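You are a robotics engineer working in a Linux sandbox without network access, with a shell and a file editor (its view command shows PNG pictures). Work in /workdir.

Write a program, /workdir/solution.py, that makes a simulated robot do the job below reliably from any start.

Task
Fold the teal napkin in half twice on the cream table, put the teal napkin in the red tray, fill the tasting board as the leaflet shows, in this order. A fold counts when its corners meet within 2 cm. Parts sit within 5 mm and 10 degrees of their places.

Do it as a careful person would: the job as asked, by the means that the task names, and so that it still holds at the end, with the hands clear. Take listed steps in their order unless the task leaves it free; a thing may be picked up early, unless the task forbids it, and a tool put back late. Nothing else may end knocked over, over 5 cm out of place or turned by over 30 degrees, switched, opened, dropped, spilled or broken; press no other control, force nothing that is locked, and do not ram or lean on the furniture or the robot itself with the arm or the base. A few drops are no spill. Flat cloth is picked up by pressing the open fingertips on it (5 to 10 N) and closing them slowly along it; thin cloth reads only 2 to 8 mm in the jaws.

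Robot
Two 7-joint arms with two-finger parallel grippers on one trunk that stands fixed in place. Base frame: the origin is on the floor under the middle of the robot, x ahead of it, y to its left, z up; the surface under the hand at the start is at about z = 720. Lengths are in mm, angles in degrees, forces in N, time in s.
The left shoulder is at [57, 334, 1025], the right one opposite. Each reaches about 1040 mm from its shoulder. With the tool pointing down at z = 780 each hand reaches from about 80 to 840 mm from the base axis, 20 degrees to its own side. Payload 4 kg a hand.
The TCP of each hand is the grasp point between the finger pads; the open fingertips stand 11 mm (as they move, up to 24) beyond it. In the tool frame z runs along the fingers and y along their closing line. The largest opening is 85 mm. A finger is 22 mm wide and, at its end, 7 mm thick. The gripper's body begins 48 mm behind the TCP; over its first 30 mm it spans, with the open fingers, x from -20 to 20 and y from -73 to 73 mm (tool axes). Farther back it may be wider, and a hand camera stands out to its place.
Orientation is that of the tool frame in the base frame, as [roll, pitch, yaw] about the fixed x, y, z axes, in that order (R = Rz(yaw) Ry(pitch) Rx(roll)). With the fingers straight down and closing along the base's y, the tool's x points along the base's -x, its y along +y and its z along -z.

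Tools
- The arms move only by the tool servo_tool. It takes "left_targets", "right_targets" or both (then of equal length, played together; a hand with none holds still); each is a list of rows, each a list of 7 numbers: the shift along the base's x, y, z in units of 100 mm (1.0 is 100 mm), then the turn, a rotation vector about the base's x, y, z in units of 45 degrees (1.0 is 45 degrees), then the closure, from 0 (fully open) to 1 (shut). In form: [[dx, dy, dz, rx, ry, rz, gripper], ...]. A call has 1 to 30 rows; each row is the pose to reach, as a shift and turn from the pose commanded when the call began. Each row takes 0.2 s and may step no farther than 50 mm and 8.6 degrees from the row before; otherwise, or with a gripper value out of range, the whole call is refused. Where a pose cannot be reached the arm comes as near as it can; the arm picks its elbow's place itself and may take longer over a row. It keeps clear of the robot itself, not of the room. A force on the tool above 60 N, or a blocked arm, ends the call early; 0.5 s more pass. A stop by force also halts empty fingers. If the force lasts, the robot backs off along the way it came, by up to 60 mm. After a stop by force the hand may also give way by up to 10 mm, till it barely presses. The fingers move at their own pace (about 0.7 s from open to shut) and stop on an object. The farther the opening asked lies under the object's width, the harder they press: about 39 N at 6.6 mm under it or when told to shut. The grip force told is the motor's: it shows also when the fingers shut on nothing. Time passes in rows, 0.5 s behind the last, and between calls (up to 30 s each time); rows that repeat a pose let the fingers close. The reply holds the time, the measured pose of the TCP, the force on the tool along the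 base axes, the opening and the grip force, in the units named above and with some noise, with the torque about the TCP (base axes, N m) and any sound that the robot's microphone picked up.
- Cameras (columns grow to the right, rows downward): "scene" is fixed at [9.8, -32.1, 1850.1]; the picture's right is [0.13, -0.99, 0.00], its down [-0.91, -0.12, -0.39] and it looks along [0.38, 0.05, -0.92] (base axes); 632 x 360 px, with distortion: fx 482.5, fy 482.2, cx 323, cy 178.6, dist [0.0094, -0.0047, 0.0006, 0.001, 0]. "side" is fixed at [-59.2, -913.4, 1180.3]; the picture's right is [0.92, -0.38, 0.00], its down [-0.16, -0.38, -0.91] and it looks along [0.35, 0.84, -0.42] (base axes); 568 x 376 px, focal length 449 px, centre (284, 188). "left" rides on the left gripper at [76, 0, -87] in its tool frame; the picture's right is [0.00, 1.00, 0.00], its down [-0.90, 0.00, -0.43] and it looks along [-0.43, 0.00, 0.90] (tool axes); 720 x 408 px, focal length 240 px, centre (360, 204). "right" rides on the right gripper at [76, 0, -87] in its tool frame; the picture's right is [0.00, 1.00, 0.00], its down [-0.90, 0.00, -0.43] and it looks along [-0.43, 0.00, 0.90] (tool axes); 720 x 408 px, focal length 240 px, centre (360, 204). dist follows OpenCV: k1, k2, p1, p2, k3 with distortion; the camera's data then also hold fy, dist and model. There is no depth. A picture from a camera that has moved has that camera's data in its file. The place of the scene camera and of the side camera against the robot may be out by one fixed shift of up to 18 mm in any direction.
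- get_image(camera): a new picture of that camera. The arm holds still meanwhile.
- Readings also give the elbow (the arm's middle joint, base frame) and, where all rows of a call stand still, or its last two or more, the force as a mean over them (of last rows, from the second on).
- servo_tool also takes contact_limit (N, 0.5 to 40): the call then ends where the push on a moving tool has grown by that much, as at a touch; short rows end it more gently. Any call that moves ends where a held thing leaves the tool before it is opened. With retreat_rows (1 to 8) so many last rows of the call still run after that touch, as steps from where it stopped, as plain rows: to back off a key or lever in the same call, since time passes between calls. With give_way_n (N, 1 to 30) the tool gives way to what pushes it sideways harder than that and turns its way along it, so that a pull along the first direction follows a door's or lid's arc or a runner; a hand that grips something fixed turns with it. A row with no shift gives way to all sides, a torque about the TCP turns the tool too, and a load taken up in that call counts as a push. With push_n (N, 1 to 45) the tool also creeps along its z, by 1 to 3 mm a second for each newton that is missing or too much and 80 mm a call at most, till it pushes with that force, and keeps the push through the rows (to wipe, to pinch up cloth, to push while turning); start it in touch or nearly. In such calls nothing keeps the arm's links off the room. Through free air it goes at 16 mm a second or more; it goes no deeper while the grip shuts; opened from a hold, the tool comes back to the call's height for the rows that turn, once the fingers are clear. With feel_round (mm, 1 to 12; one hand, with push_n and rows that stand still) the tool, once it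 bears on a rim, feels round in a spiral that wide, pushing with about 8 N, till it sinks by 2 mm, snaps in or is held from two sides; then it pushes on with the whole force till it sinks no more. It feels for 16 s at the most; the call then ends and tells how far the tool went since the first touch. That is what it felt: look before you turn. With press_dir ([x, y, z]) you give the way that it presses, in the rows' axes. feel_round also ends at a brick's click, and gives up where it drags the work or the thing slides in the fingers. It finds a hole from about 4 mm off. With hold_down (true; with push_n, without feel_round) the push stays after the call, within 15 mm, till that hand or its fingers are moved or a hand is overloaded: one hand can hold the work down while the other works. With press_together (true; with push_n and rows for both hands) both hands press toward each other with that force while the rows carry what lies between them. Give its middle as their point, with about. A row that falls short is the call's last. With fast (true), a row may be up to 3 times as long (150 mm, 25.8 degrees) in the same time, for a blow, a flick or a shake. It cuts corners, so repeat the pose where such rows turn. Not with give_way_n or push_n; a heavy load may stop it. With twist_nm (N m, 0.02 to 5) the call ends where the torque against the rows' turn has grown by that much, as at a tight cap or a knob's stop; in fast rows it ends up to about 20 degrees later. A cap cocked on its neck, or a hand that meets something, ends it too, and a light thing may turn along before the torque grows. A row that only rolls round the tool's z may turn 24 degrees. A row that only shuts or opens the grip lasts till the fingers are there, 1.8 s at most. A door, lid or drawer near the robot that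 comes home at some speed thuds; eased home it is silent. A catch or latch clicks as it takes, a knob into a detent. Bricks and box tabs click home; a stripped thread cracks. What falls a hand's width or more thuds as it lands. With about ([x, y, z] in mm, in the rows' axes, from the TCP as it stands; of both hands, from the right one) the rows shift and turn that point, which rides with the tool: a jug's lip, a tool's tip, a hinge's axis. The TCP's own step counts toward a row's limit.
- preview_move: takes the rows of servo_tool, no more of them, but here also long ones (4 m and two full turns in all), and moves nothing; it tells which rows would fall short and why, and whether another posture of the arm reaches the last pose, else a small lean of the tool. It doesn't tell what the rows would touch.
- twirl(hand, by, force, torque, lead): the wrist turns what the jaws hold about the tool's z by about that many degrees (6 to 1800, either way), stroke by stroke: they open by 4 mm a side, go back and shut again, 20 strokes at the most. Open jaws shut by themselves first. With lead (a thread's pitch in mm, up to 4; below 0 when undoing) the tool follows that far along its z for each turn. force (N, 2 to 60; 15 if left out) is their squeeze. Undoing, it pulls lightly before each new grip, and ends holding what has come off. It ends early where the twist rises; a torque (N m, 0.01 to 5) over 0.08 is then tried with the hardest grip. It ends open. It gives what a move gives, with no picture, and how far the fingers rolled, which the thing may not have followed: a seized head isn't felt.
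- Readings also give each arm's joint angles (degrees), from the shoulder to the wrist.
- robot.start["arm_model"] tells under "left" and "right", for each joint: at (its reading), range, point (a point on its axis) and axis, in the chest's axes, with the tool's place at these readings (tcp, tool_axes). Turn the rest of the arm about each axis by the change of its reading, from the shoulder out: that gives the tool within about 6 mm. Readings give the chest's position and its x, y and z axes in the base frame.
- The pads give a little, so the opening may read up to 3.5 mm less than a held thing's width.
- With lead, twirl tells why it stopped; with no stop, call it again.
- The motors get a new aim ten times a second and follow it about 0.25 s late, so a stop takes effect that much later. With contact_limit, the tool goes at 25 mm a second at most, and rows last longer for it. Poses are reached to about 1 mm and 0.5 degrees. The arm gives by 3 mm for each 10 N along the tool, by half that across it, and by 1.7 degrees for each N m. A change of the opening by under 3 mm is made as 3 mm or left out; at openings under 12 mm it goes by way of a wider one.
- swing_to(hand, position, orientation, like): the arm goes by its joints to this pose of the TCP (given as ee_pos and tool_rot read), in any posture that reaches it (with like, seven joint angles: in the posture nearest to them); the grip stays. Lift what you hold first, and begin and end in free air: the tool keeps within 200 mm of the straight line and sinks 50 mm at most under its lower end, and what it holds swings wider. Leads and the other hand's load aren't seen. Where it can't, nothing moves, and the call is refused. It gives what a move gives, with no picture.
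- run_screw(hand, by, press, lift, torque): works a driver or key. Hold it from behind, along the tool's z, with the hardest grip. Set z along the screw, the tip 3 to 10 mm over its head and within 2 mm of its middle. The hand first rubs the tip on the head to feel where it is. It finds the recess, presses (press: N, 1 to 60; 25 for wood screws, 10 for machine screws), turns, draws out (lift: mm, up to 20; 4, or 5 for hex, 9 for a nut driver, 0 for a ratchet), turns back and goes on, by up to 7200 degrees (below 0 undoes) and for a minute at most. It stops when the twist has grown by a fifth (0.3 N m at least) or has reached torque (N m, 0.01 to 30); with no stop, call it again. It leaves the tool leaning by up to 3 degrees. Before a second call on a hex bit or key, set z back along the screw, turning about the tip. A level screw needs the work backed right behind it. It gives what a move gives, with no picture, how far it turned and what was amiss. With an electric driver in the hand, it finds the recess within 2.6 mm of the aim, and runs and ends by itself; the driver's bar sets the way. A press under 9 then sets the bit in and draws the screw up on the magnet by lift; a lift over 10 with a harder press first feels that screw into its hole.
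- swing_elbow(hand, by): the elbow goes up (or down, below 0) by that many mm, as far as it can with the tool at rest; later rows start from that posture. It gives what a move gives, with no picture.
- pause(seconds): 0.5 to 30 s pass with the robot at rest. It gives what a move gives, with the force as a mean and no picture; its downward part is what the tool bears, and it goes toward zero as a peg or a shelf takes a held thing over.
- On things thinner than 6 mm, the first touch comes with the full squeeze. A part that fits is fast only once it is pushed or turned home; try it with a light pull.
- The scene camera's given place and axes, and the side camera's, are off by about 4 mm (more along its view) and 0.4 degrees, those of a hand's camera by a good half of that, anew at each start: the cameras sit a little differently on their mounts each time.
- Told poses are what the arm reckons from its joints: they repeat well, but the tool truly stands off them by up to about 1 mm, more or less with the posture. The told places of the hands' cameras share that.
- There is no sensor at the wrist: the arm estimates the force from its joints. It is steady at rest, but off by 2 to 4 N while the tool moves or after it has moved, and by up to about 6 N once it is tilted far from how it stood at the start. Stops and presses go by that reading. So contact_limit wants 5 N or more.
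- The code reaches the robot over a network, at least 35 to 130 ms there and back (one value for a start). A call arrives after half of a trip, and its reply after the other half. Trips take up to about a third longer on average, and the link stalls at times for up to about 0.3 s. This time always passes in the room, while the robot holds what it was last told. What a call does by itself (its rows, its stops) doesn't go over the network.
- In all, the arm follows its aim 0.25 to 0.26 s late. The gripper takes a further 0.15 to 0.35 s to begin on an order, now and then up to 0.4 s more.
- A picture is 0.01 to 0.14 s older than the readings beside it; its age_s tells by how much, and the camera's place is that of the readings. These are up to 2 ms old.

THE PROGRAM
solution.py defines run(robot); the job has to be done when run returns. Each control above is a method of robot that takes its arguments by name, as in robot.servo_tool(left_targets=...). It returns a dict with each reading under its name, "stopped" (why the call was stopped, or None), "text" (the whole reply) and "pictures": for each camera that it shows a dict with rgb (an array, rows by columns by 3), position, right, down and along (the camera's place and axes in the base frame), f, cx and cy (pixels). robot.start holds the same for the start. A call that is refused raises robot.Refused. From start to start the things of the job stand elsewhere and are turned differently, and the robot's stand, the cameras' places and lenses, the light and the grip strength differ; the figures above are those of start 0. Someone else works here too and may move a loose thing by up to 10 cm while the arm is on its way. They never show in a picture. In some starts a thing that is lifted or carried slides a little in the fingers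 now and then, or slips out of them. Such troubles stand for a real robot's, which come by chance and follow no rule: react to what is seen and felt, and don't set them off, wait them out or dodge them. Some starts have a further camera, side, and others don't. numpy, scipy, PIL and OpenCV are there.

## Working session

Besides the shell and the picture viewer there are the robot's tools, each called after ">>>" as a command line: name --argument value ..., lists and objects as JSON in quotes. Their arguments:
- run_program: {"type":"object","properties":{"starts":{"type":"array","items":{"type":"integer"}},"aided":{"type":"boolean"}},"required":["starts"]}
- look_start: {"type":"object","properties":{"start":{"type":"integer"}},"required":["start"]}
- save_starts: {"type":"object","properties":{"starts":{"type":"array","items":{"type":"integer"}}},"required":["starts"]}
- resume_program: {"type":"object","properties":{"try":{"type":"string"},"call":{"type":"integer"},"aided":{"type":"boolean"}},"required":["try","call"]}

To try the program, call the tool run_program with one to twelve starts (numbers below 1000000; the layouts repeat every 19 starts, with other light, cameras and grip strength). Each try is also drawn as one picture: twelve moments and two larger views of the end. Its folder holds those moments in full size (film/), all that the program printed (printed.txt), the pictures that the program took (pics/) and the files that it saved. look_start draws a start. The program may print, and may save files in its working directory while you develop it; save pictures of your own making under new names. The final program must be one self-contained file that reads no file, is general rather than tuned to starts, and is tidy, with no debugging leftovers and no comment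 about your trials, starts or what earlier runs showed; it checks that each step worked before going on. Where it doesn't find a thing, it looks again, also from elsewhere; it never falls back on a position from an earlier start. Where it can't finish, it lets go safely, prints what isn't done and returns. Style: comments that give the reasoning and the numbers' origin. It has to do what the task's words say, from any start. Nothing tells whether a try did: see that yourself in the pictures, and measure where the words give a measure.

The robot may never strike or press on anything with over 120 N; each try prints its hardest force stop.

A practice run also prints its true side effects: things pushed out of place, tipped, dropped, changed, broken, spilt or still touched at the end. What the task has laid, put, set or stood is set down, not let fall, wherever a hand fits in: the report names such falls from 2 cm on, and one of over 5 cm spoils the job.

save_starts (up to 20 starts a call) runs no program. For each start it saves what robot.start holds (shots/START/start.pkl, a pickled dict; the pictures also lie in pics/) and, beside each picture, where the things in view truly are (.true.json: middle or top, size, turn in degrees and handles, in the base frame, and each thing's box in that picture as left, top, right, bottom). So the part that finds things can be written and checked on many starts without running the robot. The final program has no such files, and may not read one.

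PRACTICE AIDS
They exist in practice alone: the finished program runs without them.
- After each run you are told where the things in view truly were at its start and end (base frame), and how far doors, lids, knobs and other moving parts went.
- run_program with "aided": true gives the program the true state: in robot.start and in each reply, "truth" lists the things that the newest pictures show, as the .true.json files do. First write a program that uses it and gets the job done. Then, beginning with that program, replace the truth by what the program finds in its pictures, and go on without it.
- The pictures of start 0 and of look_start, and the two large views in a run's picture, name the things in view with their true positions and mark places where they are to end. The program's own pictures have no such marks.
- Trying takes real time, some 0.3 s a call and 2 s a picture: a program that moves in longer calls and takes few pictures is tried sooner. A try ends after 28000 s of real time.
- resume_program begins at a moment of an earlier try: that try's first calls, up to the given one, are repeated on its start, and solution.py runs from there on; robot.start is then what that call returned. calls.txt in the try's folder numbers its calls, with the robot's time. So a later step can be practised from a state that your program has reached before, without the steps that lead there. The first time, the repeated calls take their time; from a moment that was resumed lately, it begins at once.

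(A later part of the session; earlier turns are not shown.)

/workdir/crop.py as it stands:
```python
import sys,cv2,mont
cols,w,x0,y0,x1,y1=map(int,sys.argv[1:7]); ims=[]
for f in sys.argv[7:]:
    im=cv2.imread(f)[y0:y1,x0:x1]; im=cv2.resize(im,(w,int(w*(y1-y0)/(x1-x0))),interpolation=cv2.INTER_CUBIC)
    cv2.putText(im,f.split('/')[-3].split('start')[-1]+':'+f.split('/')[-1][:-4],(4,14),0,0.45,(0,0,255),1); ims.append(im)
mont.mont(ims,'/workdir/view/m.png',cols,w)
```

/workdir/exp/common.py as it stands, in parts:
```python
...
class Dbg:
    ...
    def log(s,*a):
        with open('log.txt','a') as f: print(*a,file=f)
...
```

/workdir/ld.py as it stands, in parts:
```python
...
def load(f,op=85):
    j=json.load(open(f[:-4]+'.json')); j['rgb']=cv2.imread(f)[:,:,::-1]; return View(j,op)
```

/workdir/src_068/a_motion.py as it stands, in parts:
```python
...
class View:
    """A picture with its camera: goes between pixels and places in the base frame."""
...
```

```bash
cd /workdir; cat pk.py; cat pt.py; cat mont.py; for s in 104 109 108 101; do echo == $s; grep -A1 -n " look " runs/069_start$s/log.txt | cut -c1-330 | grep area; done
```

```text
"""pictures of logged tags: pk.py RUN TAG[,TAG] [-n LAST] starts... -> prints files"""
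import sys,re,glob
def files(run,s,tags):
    d=f'runs/{run}_start{s}'; calls=[l.split() for l in open(d+'/calls.txt')]
    pics=[f for f in sorted(glob.glob(d+'/pics/*.png'),key=lambda f:int(f.split('/')[-1].split('_')[0])) if '/000_' not in f]
    gi=[c for c in calls if c[-1]=='get_image']; off=len(gi)-len(pics); out=[]
    for l in open(d+'/log.txt'):
        m=re.match(r'\s*([\d.]+) (?:#\d+ )?(\w+)',l)
        if m and m[2] in tags:
            cand=[i for i,c in enumerate(gi) if float(c[1])<float(m[1])+0.8]
            out.append(pics[cand[-1]-off])
    return out
if __name__=='__main__':
    a=sys.argv[3:]; n=None
    if '-n' in a: i=a.index('-n'); n=int(a[i+1]); del a[i:i+2]
    for s in a:
        f=files(sys.argv[1],s,sys.argv[2].split(','))
        print(*(f[-n:] if n else f))
import sys,glob
def near(run,s,t):
    d=f'runs/{run}_start{s}'; calls=[l.split() for l in open(d+'/calls.txt')]
    pics=[f for f in sorted(glob.glob(d+'/pics/*.png'),key=lambda f:int(f.split('/')[-1].split('_')[0])) if '/000_' not in f]
    gi=[c for c in calls if c[-1]=='get_image']; off=len(gi)-len(pics)
    return [pics[i-off] for i,c in enumerate(gi) if t[0]<float(c[1])<t[1]]
print(*near(sys.argv[1],sys.argv[2],(float(sys.argv[3]),float(sys.argv[4]))))
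import sys,cv2,numpy as np,glob
def mont(files,out,cols=2,w=640):
    ims=[]
    for f in files:
        im=cv2.imread(f) if isinstance(f,str) else f
        im=cv2.resize(im,(w,int(im.shape[0]*w/im.shape[1])),interpolation=cv2.INTER_AREA)
        if isinstance(f,str): cv2.putText(im,f.split('/')[-1][:-4],(4,14),0,0.45,(0,0,255),1)
        ims.append(im)
    h=max(i.shape[0] for i in ims)
    ims=[np.pad(i,((0,h-i.shape[0]),(0,0),(0,0))) for i in ims]
    while len(ims)%cols: ims.append(ims[0]*0)
    cv2.imwrite(out,np.vstack([np.hstack(ims[k:k+cols]) for k in range(0,len(ims),cols)]))
if __name__=='__main__':
    mont(sys.argv[3:],'/workdir/view/m.png',int(sys.argv[1]),int(sys.argv[2]))
== 104
30-    area 0.23 True [196.6 154.8] [([579.0, 52.0], 59, [59.0, 59.0], 5), ([453.0, -95.0], 92, [79.0, 114.0], 3), ([548.0, -162.0], 114, [70.0, 23.0], 0), ([626.0, -134.0], 91, [23.0, 39.0], 6), ([632.0, 8.0], 108, [59.0, 19.0], 4)]
47-    area 0.93 True [308.5 306.4] [([358.0, 88.0], 98, [306.0, 269.0], 1), ([366.0, -216.0], 82, [49.0, 302.0], 1), ([666.0, -191.0], 96, [178.0, 299.0], 3), ([627.0, 112.0], 81, [269.0, 59.0], 3)]
56-    area 0.91 True [302.2 310.8] [([401.0, 84.0], 98, [308.0, 283.0], 1), ([386.0, -225.0], 90, [289.0, 308.0], 1), ([674.0, -221.0], 97, [74.0, 59.0], 2), ([684.0, 67.0], 93, [283.0, 159.0], 2)]
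67-    area 0.95 True [311.2 307.7] [([401.0, 87.0], 97, [308.0, 279.0], 1), ([388.0, -223.0], 91, [291.0, 308.0], 2), ([678.0, -220.0], 96, [78.0, 59.0], 3), ([698.0, 70.0], 100, [159.0, 208.0], 2)]
70-    area 0.99 True [313.7 313.2] [([401.0, 87.0], 95, [312.0, 298.0], 1), ([390.0, -225.0], 90, [297.0, 311.0], 2), ([686.0, -234.0], 98, [84.0, 297.0], 2), ([705.0, 65.0], 102, [303.0, 292.0], 2)]
== 109
24-    area 0.21 True [213.  160.7] [([463.0, -4.0], 83, [30.0, 54.0], 2), ([340.0, -66.0], 114, [29.0, 19.0], 1), ([310.0, -85.0], 106, [39.0, 33.0], 4), ([431.0, -213.0], 84, [74.0, 82.0], 3), ([512.0, -30.0], 99, [53.0, 93.0], 2)]
52-    area 0.94 True [313.2 310.4] [([297.0, 9.0], 100, [307.0, 292.0], 1), ([294.0, -298.0], 83, [280.0, 306.0], 2), ([588.0, 31.0], 87, [292.0, 287.0], 2)]
65-    area 0.96 True [314.9 311. ] [([313.0, 34.0], 92, [297.0, 301.0], 1), ([600.0, -288.0], 97, [107.0, 99.0], 0), ([614.0, 2.0], 93, [301.0, 188.0], 2)]
72-    area 0.96 True [313.  309.8] [([310.0, 23.0], 93, [297.0, 289.0], 1), ([603.0, -293.0], 92, [291.0, 89.0], 0), ([616.0, -5.0], 101, [193.0, 290.0], 1), ([310.0, -289.0], 95, [293.0, 297.0], 11)]
== 108
30-    area 0.28 True [235.1 169.5] [([493.0, -8.0], 75, [79.0, 54.0], 2), ([327.0, -128.0], 96, [94.0, 94.0], 2), ([379.0, -230.0], 108, [34.0, 34.0], 3), ([510.0, -207.0], 83, [29.0, 59.0], 4), ([537.0, -112.0], 109, [18.0, 78.0], 3), ([540.0, -42.0], 100, [54.0, 33.0], 2)]
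45-    area 0.53 True [436.9 213.1] [([303.0, -312.0], 51, [323.0, 291.0], 4), ([597.0, 17.0], 88, [293.0, 29.0], 1), ([300.0, -13.0], 101, [291.0, 295.0], 6)]
52-    area 0.24 True [200.7 163.5] [([470.0, -386.0], 105, [34.0, 137.0], 4), ([591.0, -328.0], 119, [23.0, 72.0], 2), ([603.0, -282.0], 103, [24.0, 17.0], 1), ([605.0, -241.0], 84, [34.0, 29.0], 3)]
65-    area 0.19 True [113.1 244.4] [([423.0, -222.0], 89, [28.0, 34.0], 3), ([404.0, -246.0], 83, [134.0, 29.0], 4)]
84-    area 0.63 True [293.  266.4] [([273.0, -259.0], 115, [19.0, 89.0], 1), ([275.0, -300.0], 90, [23.0, 29.0], 4), ([301.0, -309.0], 92, [24.0, 23.0], 5), ([428.0, -358.0], 87, [234.0, 134.0], 3), ([592.0, -112.0], 53, [266.0, 28.0], 5), ([341.0, -6.0], 73, [83.0, 263.0], 6)]
== 101
36-    area 0.21 True [196.2 152.5] [([509.0, 84.0], 66, [54.0, 69.0], 5), ([422.0, -95.0], 92, [88.0, 49.0], 5), ([515.0, -127.0], 124, [24.0, 24.0], 1), ([584.0, -103.0], 91, [28.0, 28.0], 5), ([570.0, 13.0], 124, [15.0, 69.0], 0), ([575.0, 44.0], 87, [69.0, 25.0], 3)]
50-    area 0.40 True [157.2 397.8] [([573.0, -225.0], 66, [64.0, 104.0], 1), ([564.0, 174.0], 83, [54.0, 72.0], 2)]
65-    area 0.71 True [289.5 302.4] [([287.0, 126.0], 95, [262.0, 299.0], 0), ([302.0, -162.0], 32, [37.0, 43.0], 0), ([574.0, -83.0], 111, [197.0, 260.0], 1), ([587.0, 113.0], 86, [298.0, 197.0], 2)]
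74-    area 0.95 True [310.2 310.1] [([318.0, 155.0], 94, [253.0, 299.0], 1), ([598.0, -167.0], 99, [79.0, 276.0], 1), ([614.0, 125.0], 104, [300.0, 217.0], 0)]
```

```bash
cd /workdir; F="$(python3 pk.py 069 look 104 | cut -d' ' -f2-5) $(python3 pk.py 069 look 109| cut -d' ' -f2-4) $(python3 pk.py 069 look 101| cut -d' ' -f3-4) $(python3 pk.py 069 look 108 | cut -d' ' -f2) $(python3 pk.py 069 look 103| cut -d' ' -f2-3)"; python3 crop.py 4 400 200 20 520 280 $F; ls view
```

```text
a.png
m.png
m0.png
m1.png
m2.png
m3.png
```

View /workdir/view/m.png

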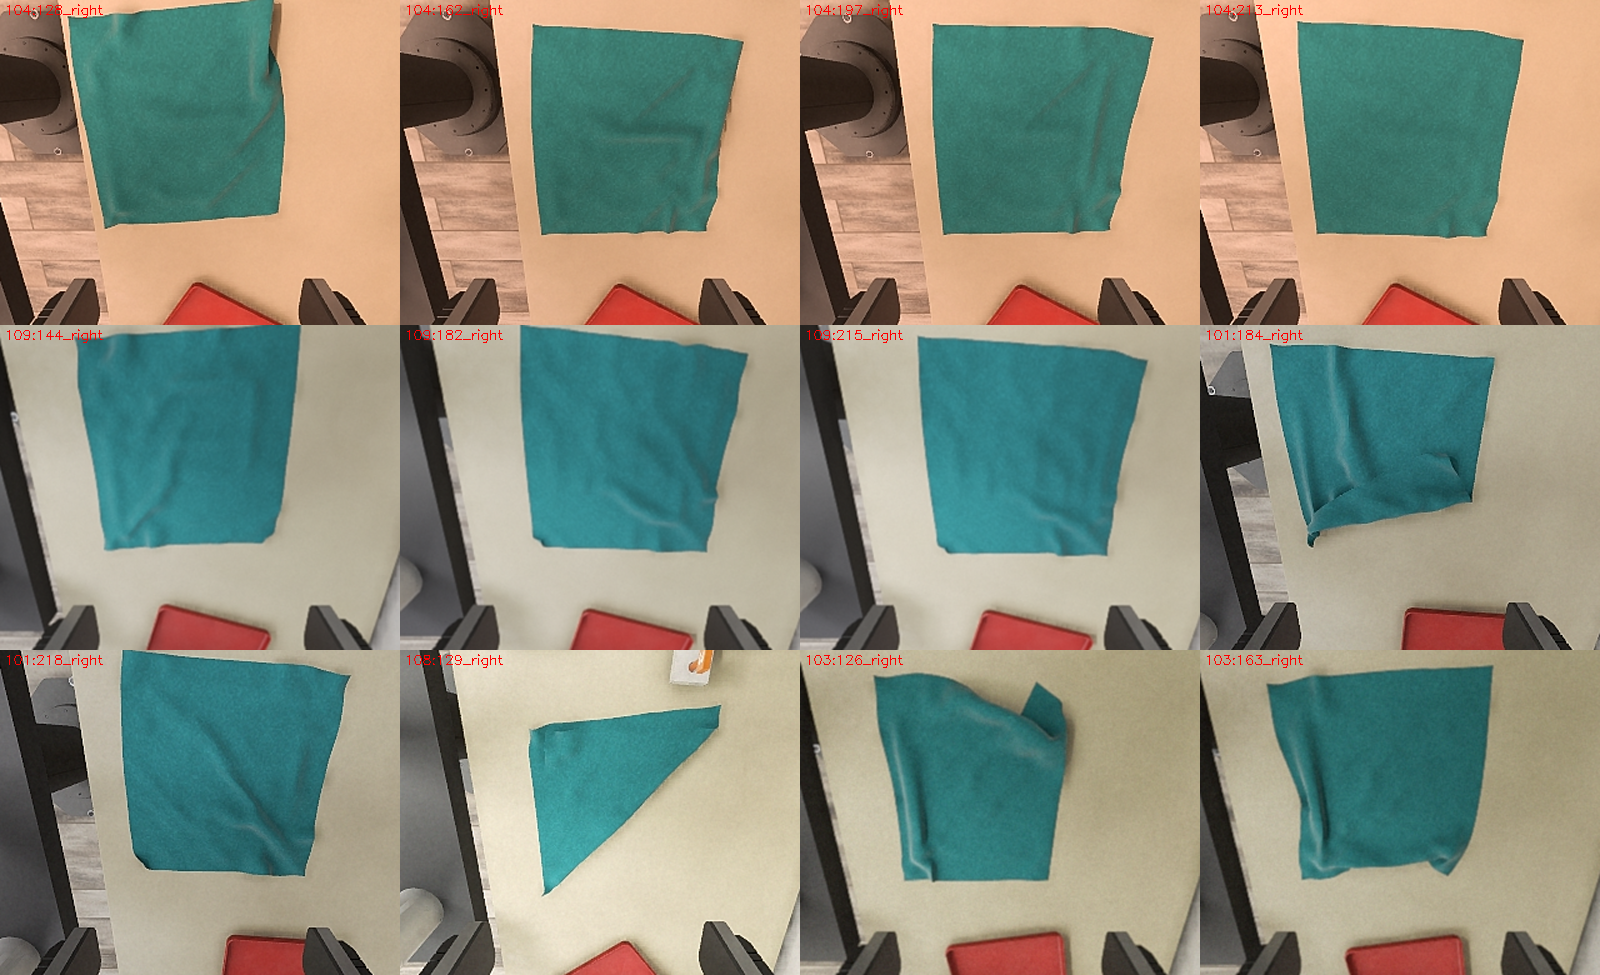

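```bash
cd /workdir; grep -l "LOST" runs/*/log.txt | wc -l; for f in $(grep -l "LOST" runs/06*/log.txt runs/05*/log.txt runs/04*/log.txt); do echo == $f; grep -B3 "LOST" $f | grep -v found | cut -c1-200 | head -9; done 2>/dev/null | head -120
```

```text
18
== runs/064_start3827/log.txt
77.2 #36 AIM strawberry taster [-0.7  0. ]
   81.6 gripped foot [500.3  51.  720. ] true [426   4 720] tilt 0 yaw -153.0 w 45.2 0.0 F [-1. -0.  0.]
SETBACK the fingers missed the part
   81.6 LOST true [426   4 720] tilt 0 yaw -153.0 w 45.2 0.0 F [-1. -0.  0.]
== runs/064_start3833/log.txt
514.5 #239 AIM vanilla taster [-1.7  1.4]
SETBACK stopped in row 5 (left hand): the force on the tool changed by as much as was asked; the commanded pose now lies on the row's line, as far along as the tool got
   517.2 LOST true [521 406 720] tilt 0 yaw -91.0 w 70.4 0.1 F [-0. -1.  3.]
== runs/068_start3851/log.txt
STOP servo_tool stopped in row 12 (left hand): the held thing left the tool; the commanded pose is now the measured one
TEXT 721.9 ['heard: thud[[222.0, 261.0, 1407.0], [33.0, -458.0, 1425.0]]']
SETBACK stopped in row 12 (left hand): the held thing left the tool; the commanded pose is now the measured one
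   721.9 LOST true [461 159 720] tilt 0 yaw -84.0 w 6.2 0.0 F [-0.  1.  0.] heard: thud
== runs/068_start3853/log.txt
STOP servo_tool stopped in row 11 (left hand): the held thing left the tool; the commanded pose is now the measured one
TEXT 659.2 ['heard: thud[[216.0, 256.0, 1408.0], [35.0, -437.0, 1431.0]]']
SETBACK stopped in row 11 (left hand): the held thing left the tool; the commanded pose is now the measured one
   659.2 LOST true [532 130 727] tilt 0 yaw -91.0 w 0.0 31.1 F [0. 0. 0.] heard: thud
== runs/068_start3856/log.txt
   671.0 gripped foot [586.3 217.4 727. ] true [586 217 727] tilt 0 yaw -90.0 w 2.8 31.9 F [-0. -2.  3.]
STOP servo_tool stopped in row 1 (left hand): the held thing left the tool; the commanded pose is now the measured one
SETBACK stopped in row 1 (left hand): the held thing left the tool; the commanded pose is now the measured one
   672.6 LOST true [584 218 727] tilt 4 yaw -90.0 w 0.0 30.1 F [ 1. -1.  0.]
--
   700.9 foot [-0.7  1. ] w 4.0 foot [511.9 210.4 800. ] true [511 211 800] tilt 0 yaw -89.0 w 2.8 31.7 F [ 1. -2.  2.]
STOP servo_tool stopped in row 6 (left hand): the held thing left the tool; the commanded pose is now the measured one
SETBACK stopped in row 6 (left hand): the held thing left the tool; the commanded pose is now the measured one
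   702.6 LOST true [584 218 727] tilt 4 yaw -90.0 w 0.0 29.0 F [ 1. -1.  3.]
== runs/068_start3859/log.txt
   787.2 foot [-0.8 -0.6] w 3.9 foot [610.9 130.  800.4] true [610 128 800] tilt 0 yaw -90.0 w 2.8 28.2 F [ 0.  0. -0.]
STOP servo_tool stopped in row 6 (left hand): the held thing left the tool; the commanded pose is now the measured one
SETBACK stopped in row 6 (left hand): the held thing left the tool; the commanded pose is now the measured one
   789.2 LOST true [501 160 739] tilt 90 yaw -104.0 w 0.0 27.9 F [-0. -1.  0.]
== runs/068_start3861/log.txt
730.2 #336 AIM chocolate taster [-0.7 -0.5]
   734.7 gripped foot [568.8 455.3 720. ] true [574 556 720] tilt 0 yaw 0.0 w 45.0 0.1 F [ 1.  2. -1.]
SETBACK the fingers missed the part
   734.7 LOST true [574 556 720] tilt 0 yaw 0.0 w 45.0 0.1 F [ 1.  2. -1.]
== runs/057_start82/log.txt
STOP servo_tool stopped in row 8 (left hand): the held thing left the tool; the commanded pose is now the measured one
TEXT 77.6 ['heard: thud[[311.0, 151.0, 1311.0], [69.0, -336.0, 1445.0]]']
SETBACK stopped in row 8 (left hand): the held thing left the tool; the commanded pose is now the measured one
   77.6 LOST true [642 144 720] tilt 0 yaw -65.0 w 44.8 0.0 F [-2. -0.  1.] heard: thud
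== runs/044_start1919/log.txt
   264.6 released true [358 278 726] tilt 4 yaw -91.0 w 24.1 0.0 F [-0.  0. -0.]
  stands 0.01
SETBACK the spoon does not stand in its hole
   264.6 LOST true [358 278 726] tilt 4 yaw -91.0 w 24.1 0.0 F [-0.  0. -0.]
== runs/044_start1920/log.txt
STOP servo_tool stopped in row 9 (left hand): the held thing left the tool; the commanded pose is now the measured one
TEXT 195.8 ['heard: thud[[334.0, 241.0, 1331.0], [65.0, -342.0, 1445.0]]']
SETBACK stopped in row 9 (left hand): the held thing left the tool; the commanded pose is now the measured one
   195.8 LOST true [681 135 727] tilt 0 yaw -90.0 w 0.0 31.7 F [ 1.  1. -1.] heard: thud
== runs/044_start1921/log.txt
   306.8 released true [507 169 725] tilt 6 yaw -90.0 w 23.9 0.0 F [ 0. -1. -1.]
  stands 0.09
SETBACK the spoon does not stand in its hole
   306.8 LOST true [507 169 725] tilt 6 yaw -90.0 w 23.9 0.0 F [ 0. -1. -1.]
== runs/044_start1926/log.txt
   278.0 released true [413 248 725] tilt 5 yaw -90.0 w 24.0 0.1 F [-0.  1. -1.]
  stands 0.01
SETBACK the spoon does not stand in its hole
   278.0 LOST true [413 248 725] tilt 5 yaw -90.0 w 24.0 0.1 F [-0.  1. -1.]
== runs/044_start1927/log.txt
   279.3 released true [363 196 726] tilt 5 yaw -90.0 w 24.0 0.1 F [-2.  0. -1.]
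  stands 0.01
SETBACK the spoon does not stand in its hole
   279.3 LOST true [363 196 726] tilt 5 yaw -90.0 w 24.0 0.1 F [-2.  0. -1.]
--
   353.7 released true [345 196 726] tilt 7 yaw -104.0 w 24.0 0.0 F [-1.  0. -2.]
  stands 0.01
SETBACK the spoon does not stand in its hole
   353.7 LOST true [345 196 726] tilt 7 yaw -104.0 w 24.0 0.0 F [-1.  0. -2.]
== runs/044_start1929/log.txt
   246.3 released true [512 331 725] tilt 6 yaw -89.0 w 23.9 0.0 F [-1. -3.  1.]
  stands 0.05
SETBACK the spoon does not stand in its hole
   246.3 LOST true [512 331 725] tilt 6 yaw -89.0 w 23.9 0.0 F [-1. -3.  1.]
--
   366.0 released true [496 332 725] tilt 7 yaw -111.0 w 23.9 0.0 F [-1. -2. -1.]
  stands 0.01
SETBACK the spoon does not stand in its hole
   366.0 LOST true [496 332 725] tilt 7 yaw -111.0 w 23.9 0.0 F [-1. -2. -1.]
== runs/044_start1930/log.txt
   283.2 released true [462 247 726] tilt 4 yaw -90.0 w 23.9 0.0 F [ 1.  0. -1.]
  stands 0.04
SETBACK the spoon does not stand in its hole
   283.2 LOST true [462 247 726] tilt 4 yaw -90.0 w 23.9 0.0 F [ 1.  0. -1.]
== runs/046_start63/log.txt
59.2 #25 AIM chocolate taster [-11.1  -1.4]
   63.5 gripped foot [532.9 143.  720. ] true [620 155 720] tilt 0 yaw -158.0 w 45.2 0.0 F [1. 1. 1.]
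SETBACK the fingers missed the part
   63.5 LOST true [620 155 720] tilt 0 yaw -158.0 w 45.2 0.0 F [1. 1. 1.]
== runs/046_start74/log.txt
72.0 #36 AIM strawberry taster [0.5 0.7]
   76.7 gripped foot [601.7  11.7 720. ] true [627  77 720] tilt 0 yaw 67.0 w 45.2 0.1 F [-1. -1.  1.]
SETBACK the fingers missed the part
   76.7 LOST true [627  77 720] tilt 0 yaw 67.0 w 45.2 0.1 F [-1. -1.  1.]
```

```bash
cd /workdir; python3 - <<'E'
import json
t=json.load(open('shots/0/pics/000_scene.true.json')) if __import__('os').path.exists('shots/0/pics/000_scene.true.json') else None
import glob
if t is None:
    f=glob.glob('shots/0/**/*scene*.true.json',recursive=True); print(f); t=json.load(open(f[0]))
for x in (t if isinstance(t,list) else t.get('things',t)):
    print({k:v for k,v in x.items() if k!='box'})
E
ls runs/068_start3853/pics | tail -30 | tr '\n' ' '
```

```text
{'name': 'teal napkin', 'centre': [493.0, -136.0, 740.0], 'corners': [[473.0, -231.0, 721.0], [559.0, -69.0, 721.0], [496.0, -26.0, 721.0], [394.0, -155.0, 721.0]], 'top_z': 778.0, 'own_corners': [[496.0, -26.0, 721.0], [550.0, -143.0, 739.0], [552.0, -195.0, 721.0], [437.0, -163.0, 721.0]], 'lies_open': 0.21}
{'name': 'cream table', 'top': [505.0, -100.0, 720.0], 'size': [1290.0, 610.0], 'yaw': -90.0}
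{'name': 'red tray', 'top': [384.0, -403.0, 724.0], 'size': [224.0, 224.0], 'yaw': -84.0}
{'name': 'vanilla taster', 'centre': [428.0, 224.0, 750.0], 'size': [49.0, 49.0, 60.0], 'yaw': 161.0, 'tilt': 0, 'foot_top_z': [720.0, 780.0]}
{'name': 'wafer roll', 'centre': [557.0, 356.0, 762.0], 'size': [10.0, 10.0, 70.0], 'yaw': -95.0, 'tilt': 0, 'foot_top_z': [727.0, 797.0]}
{'name': 'gelato spoon', 'centre': [547.0, 237.0, 771.0], 'size': [18.0, 6.0, 88.0], 'yaw': -95.0, 'tilt': 0, 'foot_top_z': [727.0, 815.0]}
{'name': 'strawberry taster', 'centre': [460.0, 82.0, 750.0], 'size': [49.0, 49.0, 60.0], 'yaw': -44.0, 'tilt': 0, 'foot_top_z': [720.0, 780.0]}
{'name': 'wafer roll', 'centre': [554.0, 317.0, 762.0], 'size': [10.0, 10.0, 70.0], 'yaw': -95.0, 'tilt': 0, 'foot_top_z': [727.0, 797.0]}
{'name': 'gelato spoon', 'centre': [543.0, 197.0, 771.0], 'size': [18.0, 6.0, 88.0], 'yaw': -95.0, 'tilt': 0, 'foot_top_z': [727.0, 815.0]}
{'name': 'chocolate taster', 'centre': [466.0, 393.0, 750.0], 'size': [49.0, 49.0, 60.0], 'yaw': 99.0, 'tilt': 0, 'foot_top_z': [720.0, 780.0]}
{'name': 'wafer roll', 'centre': [550.0, 277.0, 762.0], 'size': [10.0, 10.0, 70.0], 'yaw': -95.0, 'tilt': 0, 'foot_top_z': [727.0, 797.0]}
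{'name': 'gelato spoon', 'centre': [540.0, 157.0, 771.0], 'size': [18.0, 6.0, 88.0], 'yaw': -95.0, 'tilt': 0, 'foot_top_z': [727.0, 815.0]}
{'name': 'table number', 'centre': [536.0, 117.0, 771.0], 'size': [28.0, 9.0, 88.0], 'yaw': -95.0, 'tilt': 0, 'foot_top_z': [727.0, 815.0]}
{'name': 'garnish rack', 'centre': [547.0, 237.0, 734.0], 'size': [275.0, 50.0, 29.0], 'yaw': -95.0, 'tilt': 0, 'foot_top_z': [720.0, 749.0]}
{'name': 'tasting leaflet', 'centre': [699.0, 310.0, 853.0], 'size': [420.0, 193.0, 265.0], 'yaw': -90.0, 'tilt': 0, 'foot_top_z': [720.0, 985.0]}
{'name': 'tasting board', 'centre': [330.0, 225.0, 730.0], 'size': [245.0, 96.0, 20.0], 'yaw': -90.0, 'tilt': 0, 'foot_top_z': [720.0, 740.0]}
395_scene.json 395_scene.png 398_left.json 398_left.png 400_left.json 400_left.png 402_left.json 402_left.png 404_left.json 404_left.png 406_left.json 406_left.png 408_left.json 408_left.png 414_left.json 414_left.png 416_left.json 416_left.png 423_left.json 423_left.png 425_left.json 425_left.png 431_left.json 431_left.png 433_left.json 433_left.png 439_left.json 439_left.png 441_scene.json 441_scene.png 
```

```bash
cd /workdir; python3 mont.py 2 720 $(python3 pt.py 068 3853 655 675 | tr ' ' '\n' | grep left | head -3) $(python3 pt.py 068 3859 789 805| tr ' ' '\n' | grep left | head -3) $(python3 pt.py 068 3851 718 740| tr ' ' '\n' | grep left | head -2)
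```

```text
(no output)
```

View /workdir/view/m.png

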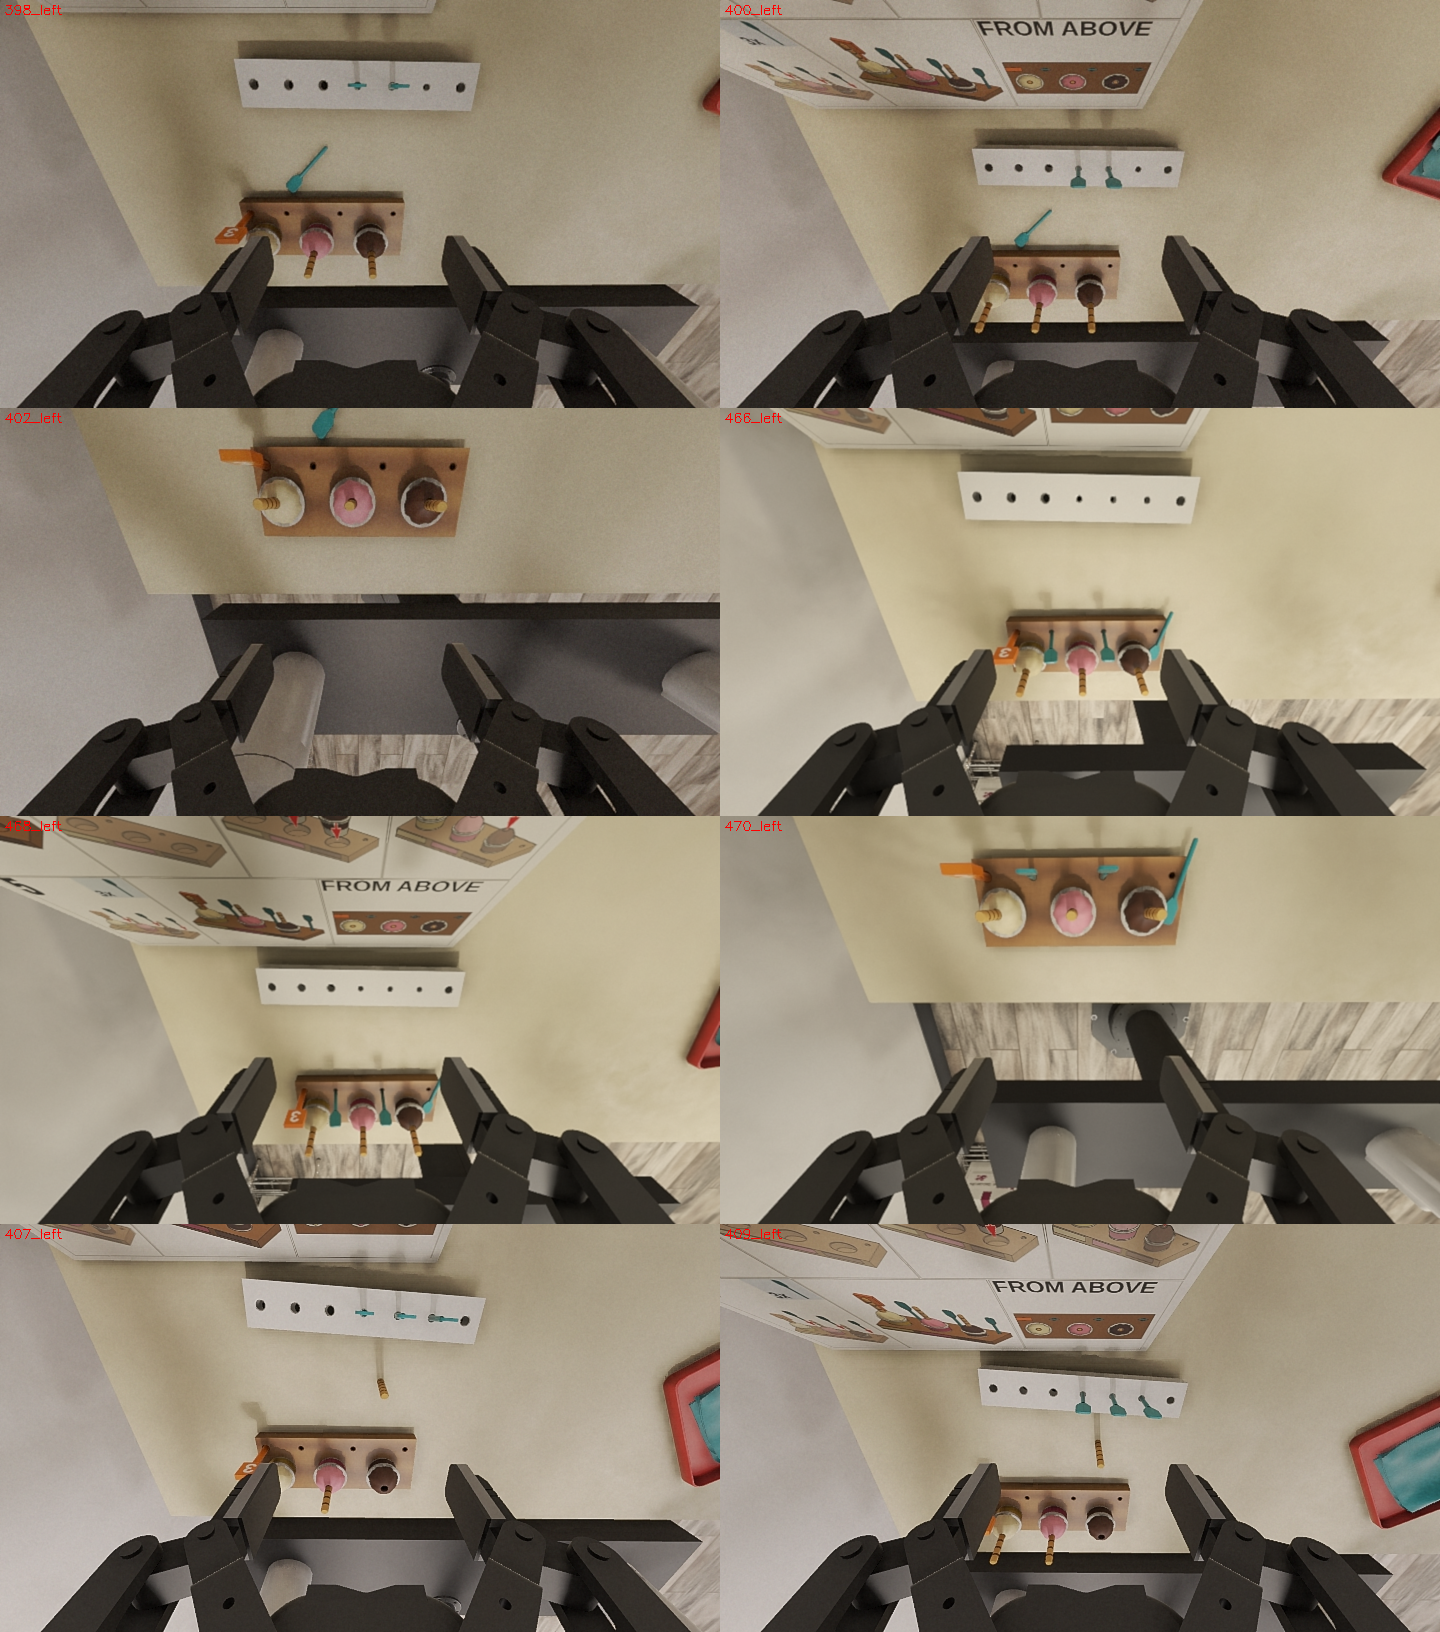

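```bash
cd /workdir; python3 - <<'E'
import cv2,numpy as np,glob
def c(f,x0,y0,x1,y1,s):
    im=cv2.imread(f)[y0:y1,x0:x1]; return cv2.resize(im,(500,500),interpolation=cv2.INTER_CUBIC)
d='runs/068_start'
fs=sorted(glob.glob(d+'3859/pics/*_left.png'),key=lambda f:int(f.split('/')[-1].split('_')[0]))
import subprocess
print([ (l.split()[0:3]) for l in open(d+'3859/log.txt') if l.startswith('STEP')])
ims=[c(d+'3853/pics/398_left.png',260,125,350,215,1),c(d+'3859/pics/470_left.png',400,10,520,130,1),c(d+'3859/pics/470_left.png',200,10,320,130,1)]
cv2.imwrite('view/a.png',np.hstack(ims))
E
python3 pt.py 068 3859 540 580
```

```text
[['STEP', 'number', 'in'], ['STEP', 'vanilla', 'taster'], ['STEP', 'strawberry', 'taster'], ['STEP', 'chocolate', 'taster'], ['STEP', 'wafer', 'in'], ['STEP', 'wafer', 'in'], ['STEP', 'wafer', 'in'], ['STEP', 'spoon', 'in'], ['STEP', 'spoon', 'in'], ['STEP', 'spoon', 'in']]
runs/068_start3859/pics/277_right.png runs/068_start3859/pics/279_right.png runs/068_start3859/pics/281_right.png runs/068_start3859/pics/286_right.png runs/068_start3859/pics/288_right.png runs/068_start3859/pics/295_right.png runs/068_start3859/pics/297_right.png runs/068_start3859/pics/299_right.png
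```

View /workdir/view/a.png

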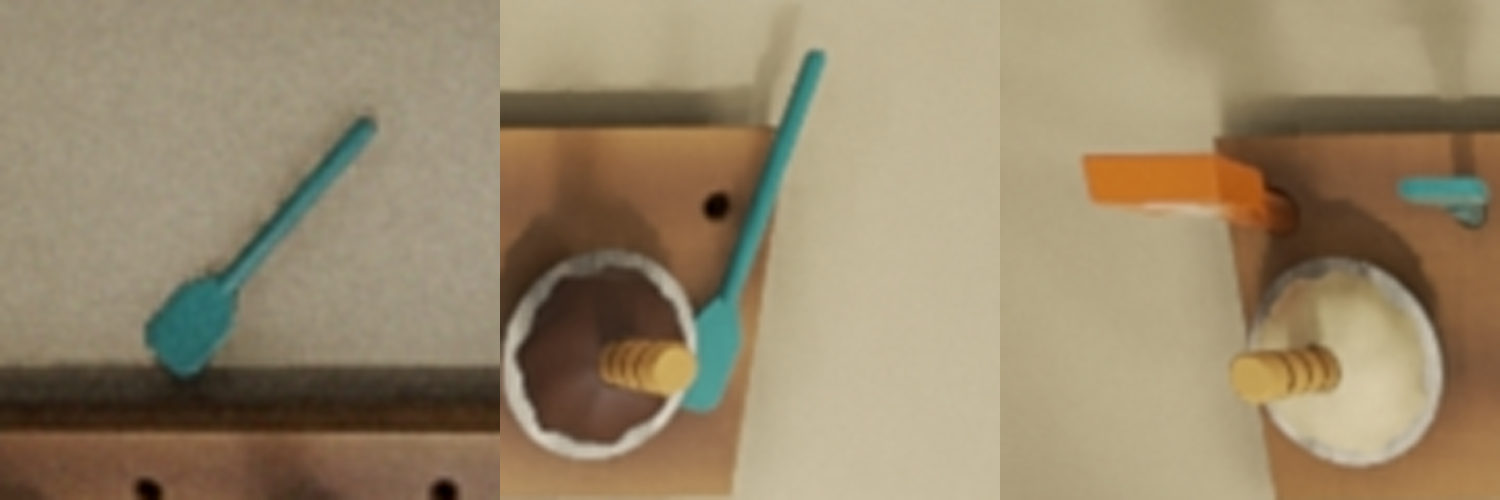

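```bash
cd /workdir; cat ld.py; cat > col.py <<'E'
import sys,json,glob,cv2,numpy as np
from ld import *
import subprocess
tiles=[]
for s in (3850,3851,3852,3853,3854,3855,3856,3857,3858,3859,3861):
    d=f'runs/068_start{s}'
    fs=sorted(glob.glob(d+'/pics/*_left.png'),key=lambda f:int(f.split('/')[-1].split('_')[0]))
    f=fs[-3]
    j=json.load(open(f[:-4]+'.json')); j['rgb']=cv2.imread(f)[...,::-1]
    v=S.View(j,28.); t=v.tint
    y=t[...,1]-t[...,2]-0.5*(t[...,0]-t[...,1])
    a=v.rgb[...,::-1][0:230,160:560]; b=cv2.applyColorMap(np.clip(y[0:230,160:560]*500,0,255).astype(np.uint8),cv2.COLORMAP_JET)
    tiles.append(np.vstack([a,b]))
tiles.append(tiles[0]*0)
cv2.imwrite('view/a.png',np.vstack([np.hstack(tiles[k:k+4]) for k in (0,4,8)]))
E
python3 col.py
```

```text
import sys; sys.path.insert(0,'/workdir')
import json,numpy as np,cv2
src=open('/workdir/solution.py').read()
class D:
    def __getattr__(s,k): return lambda *a,**k:None
g={'dbg':D()}; exec(src,g); globals().update(g)
def load(f,op=85):
    j=json.load(open(f[:-4]+'.json')); j['rgb']=cv2.imread(f)[:,:,::-1]; return View(j,op)Traceback (most recent call last):
  File "/workdir/col.py", line 10, in <module>
    v=S.View(j,28.); t=v.tint
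      ^
NameError: name 'S' is not defined. Did you mean: 's'?
```

```bash
cd /workdir; sed -i 's/S\.View/View/' col.py; python3 col.py
```

```text
(no output)
```

View /workdir/view/a.png

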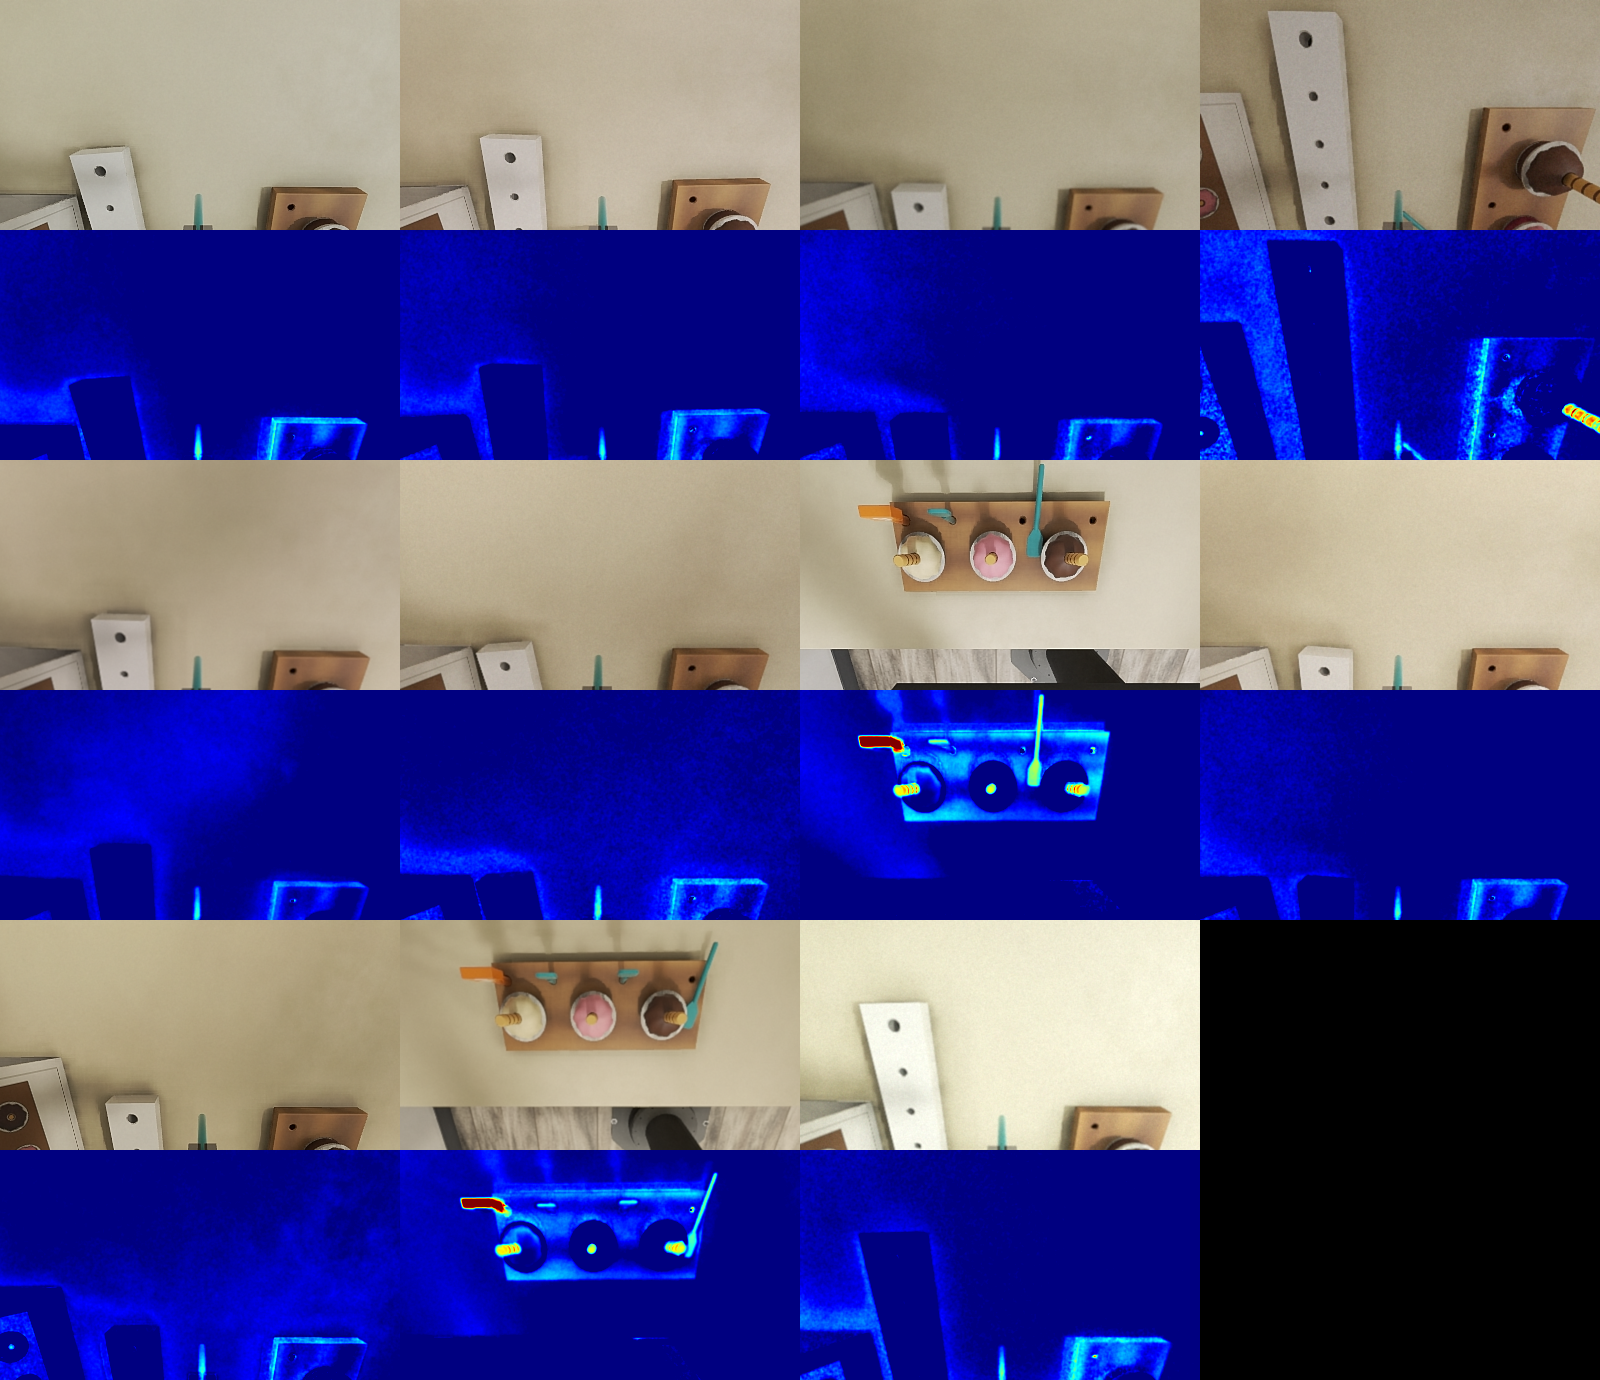

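```bash
cd /workdir; grep -n "STEP wafer in van" -A8 runs/068_start3856/log.txt | cut -c1-150; T=$(grep "STEP wafer in van" runs/068_start3856/log.txt | awk '{print $NF}'); F=$(python3 pt.py 068 3856 $T $(python3 -c "print($T+30)") | tr ' ' '\n' | grep left); echo $F; python3 crop.py 4 400 280 110 440 270 $F
```

```text
130:STEP wafer in vanilla 577.2
131-  found rack 0.95 [586. 256.] err [ 0.2 -0.9] -0.2
132-582.1 #288 AIM wafer [ 0.3 -0.9]
133-   586.9 gripped foot [585.6 296.1 727. ] true [585 297 727] tilt 0 yaw -90.0 w 8.4 5.7 F [-0. -1.  1.]
134-   591.0 foot [0.  0.2] w 7.5 foot [481.7 314.1 819.5] true [482 315 820] tilt 0 yaw -90.0 w 8.4 5.6 F [ 0. -2.  2.]
135-  hole [0.3 0.3 0. ] 0.5
136-   595.6 above foot [372.2 362.6 791. ] to mouth [-0.5  0.2  6. ] true [372 363 791] tilt 0 yaw -90.0 w 8.4 6.1 F [-1. -2.  2.]
137-   598.4 lowered foot [372.3 361.7 765. ] to mouth [ -0.3  -0.7 -20. ] true [372 362 765] tilt 0 yaw -90.0 w 8.4 6.0 F [-2. -3.  3.]
138-   601.5 released true [372 362 762] tilt 0 yaw -90.0 w 24.1 0.1 F [-1. -1.  3.]
runs/068_start3856/pics/326_left.png runs/068_start3856/pics/328_left.png runs/068_start3856/pics/334_left.png runs/068_start3856/pics/336_left.png runs/068_start3856/pics/342_left.png runs/068_start3856/pics/344_left.png
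```

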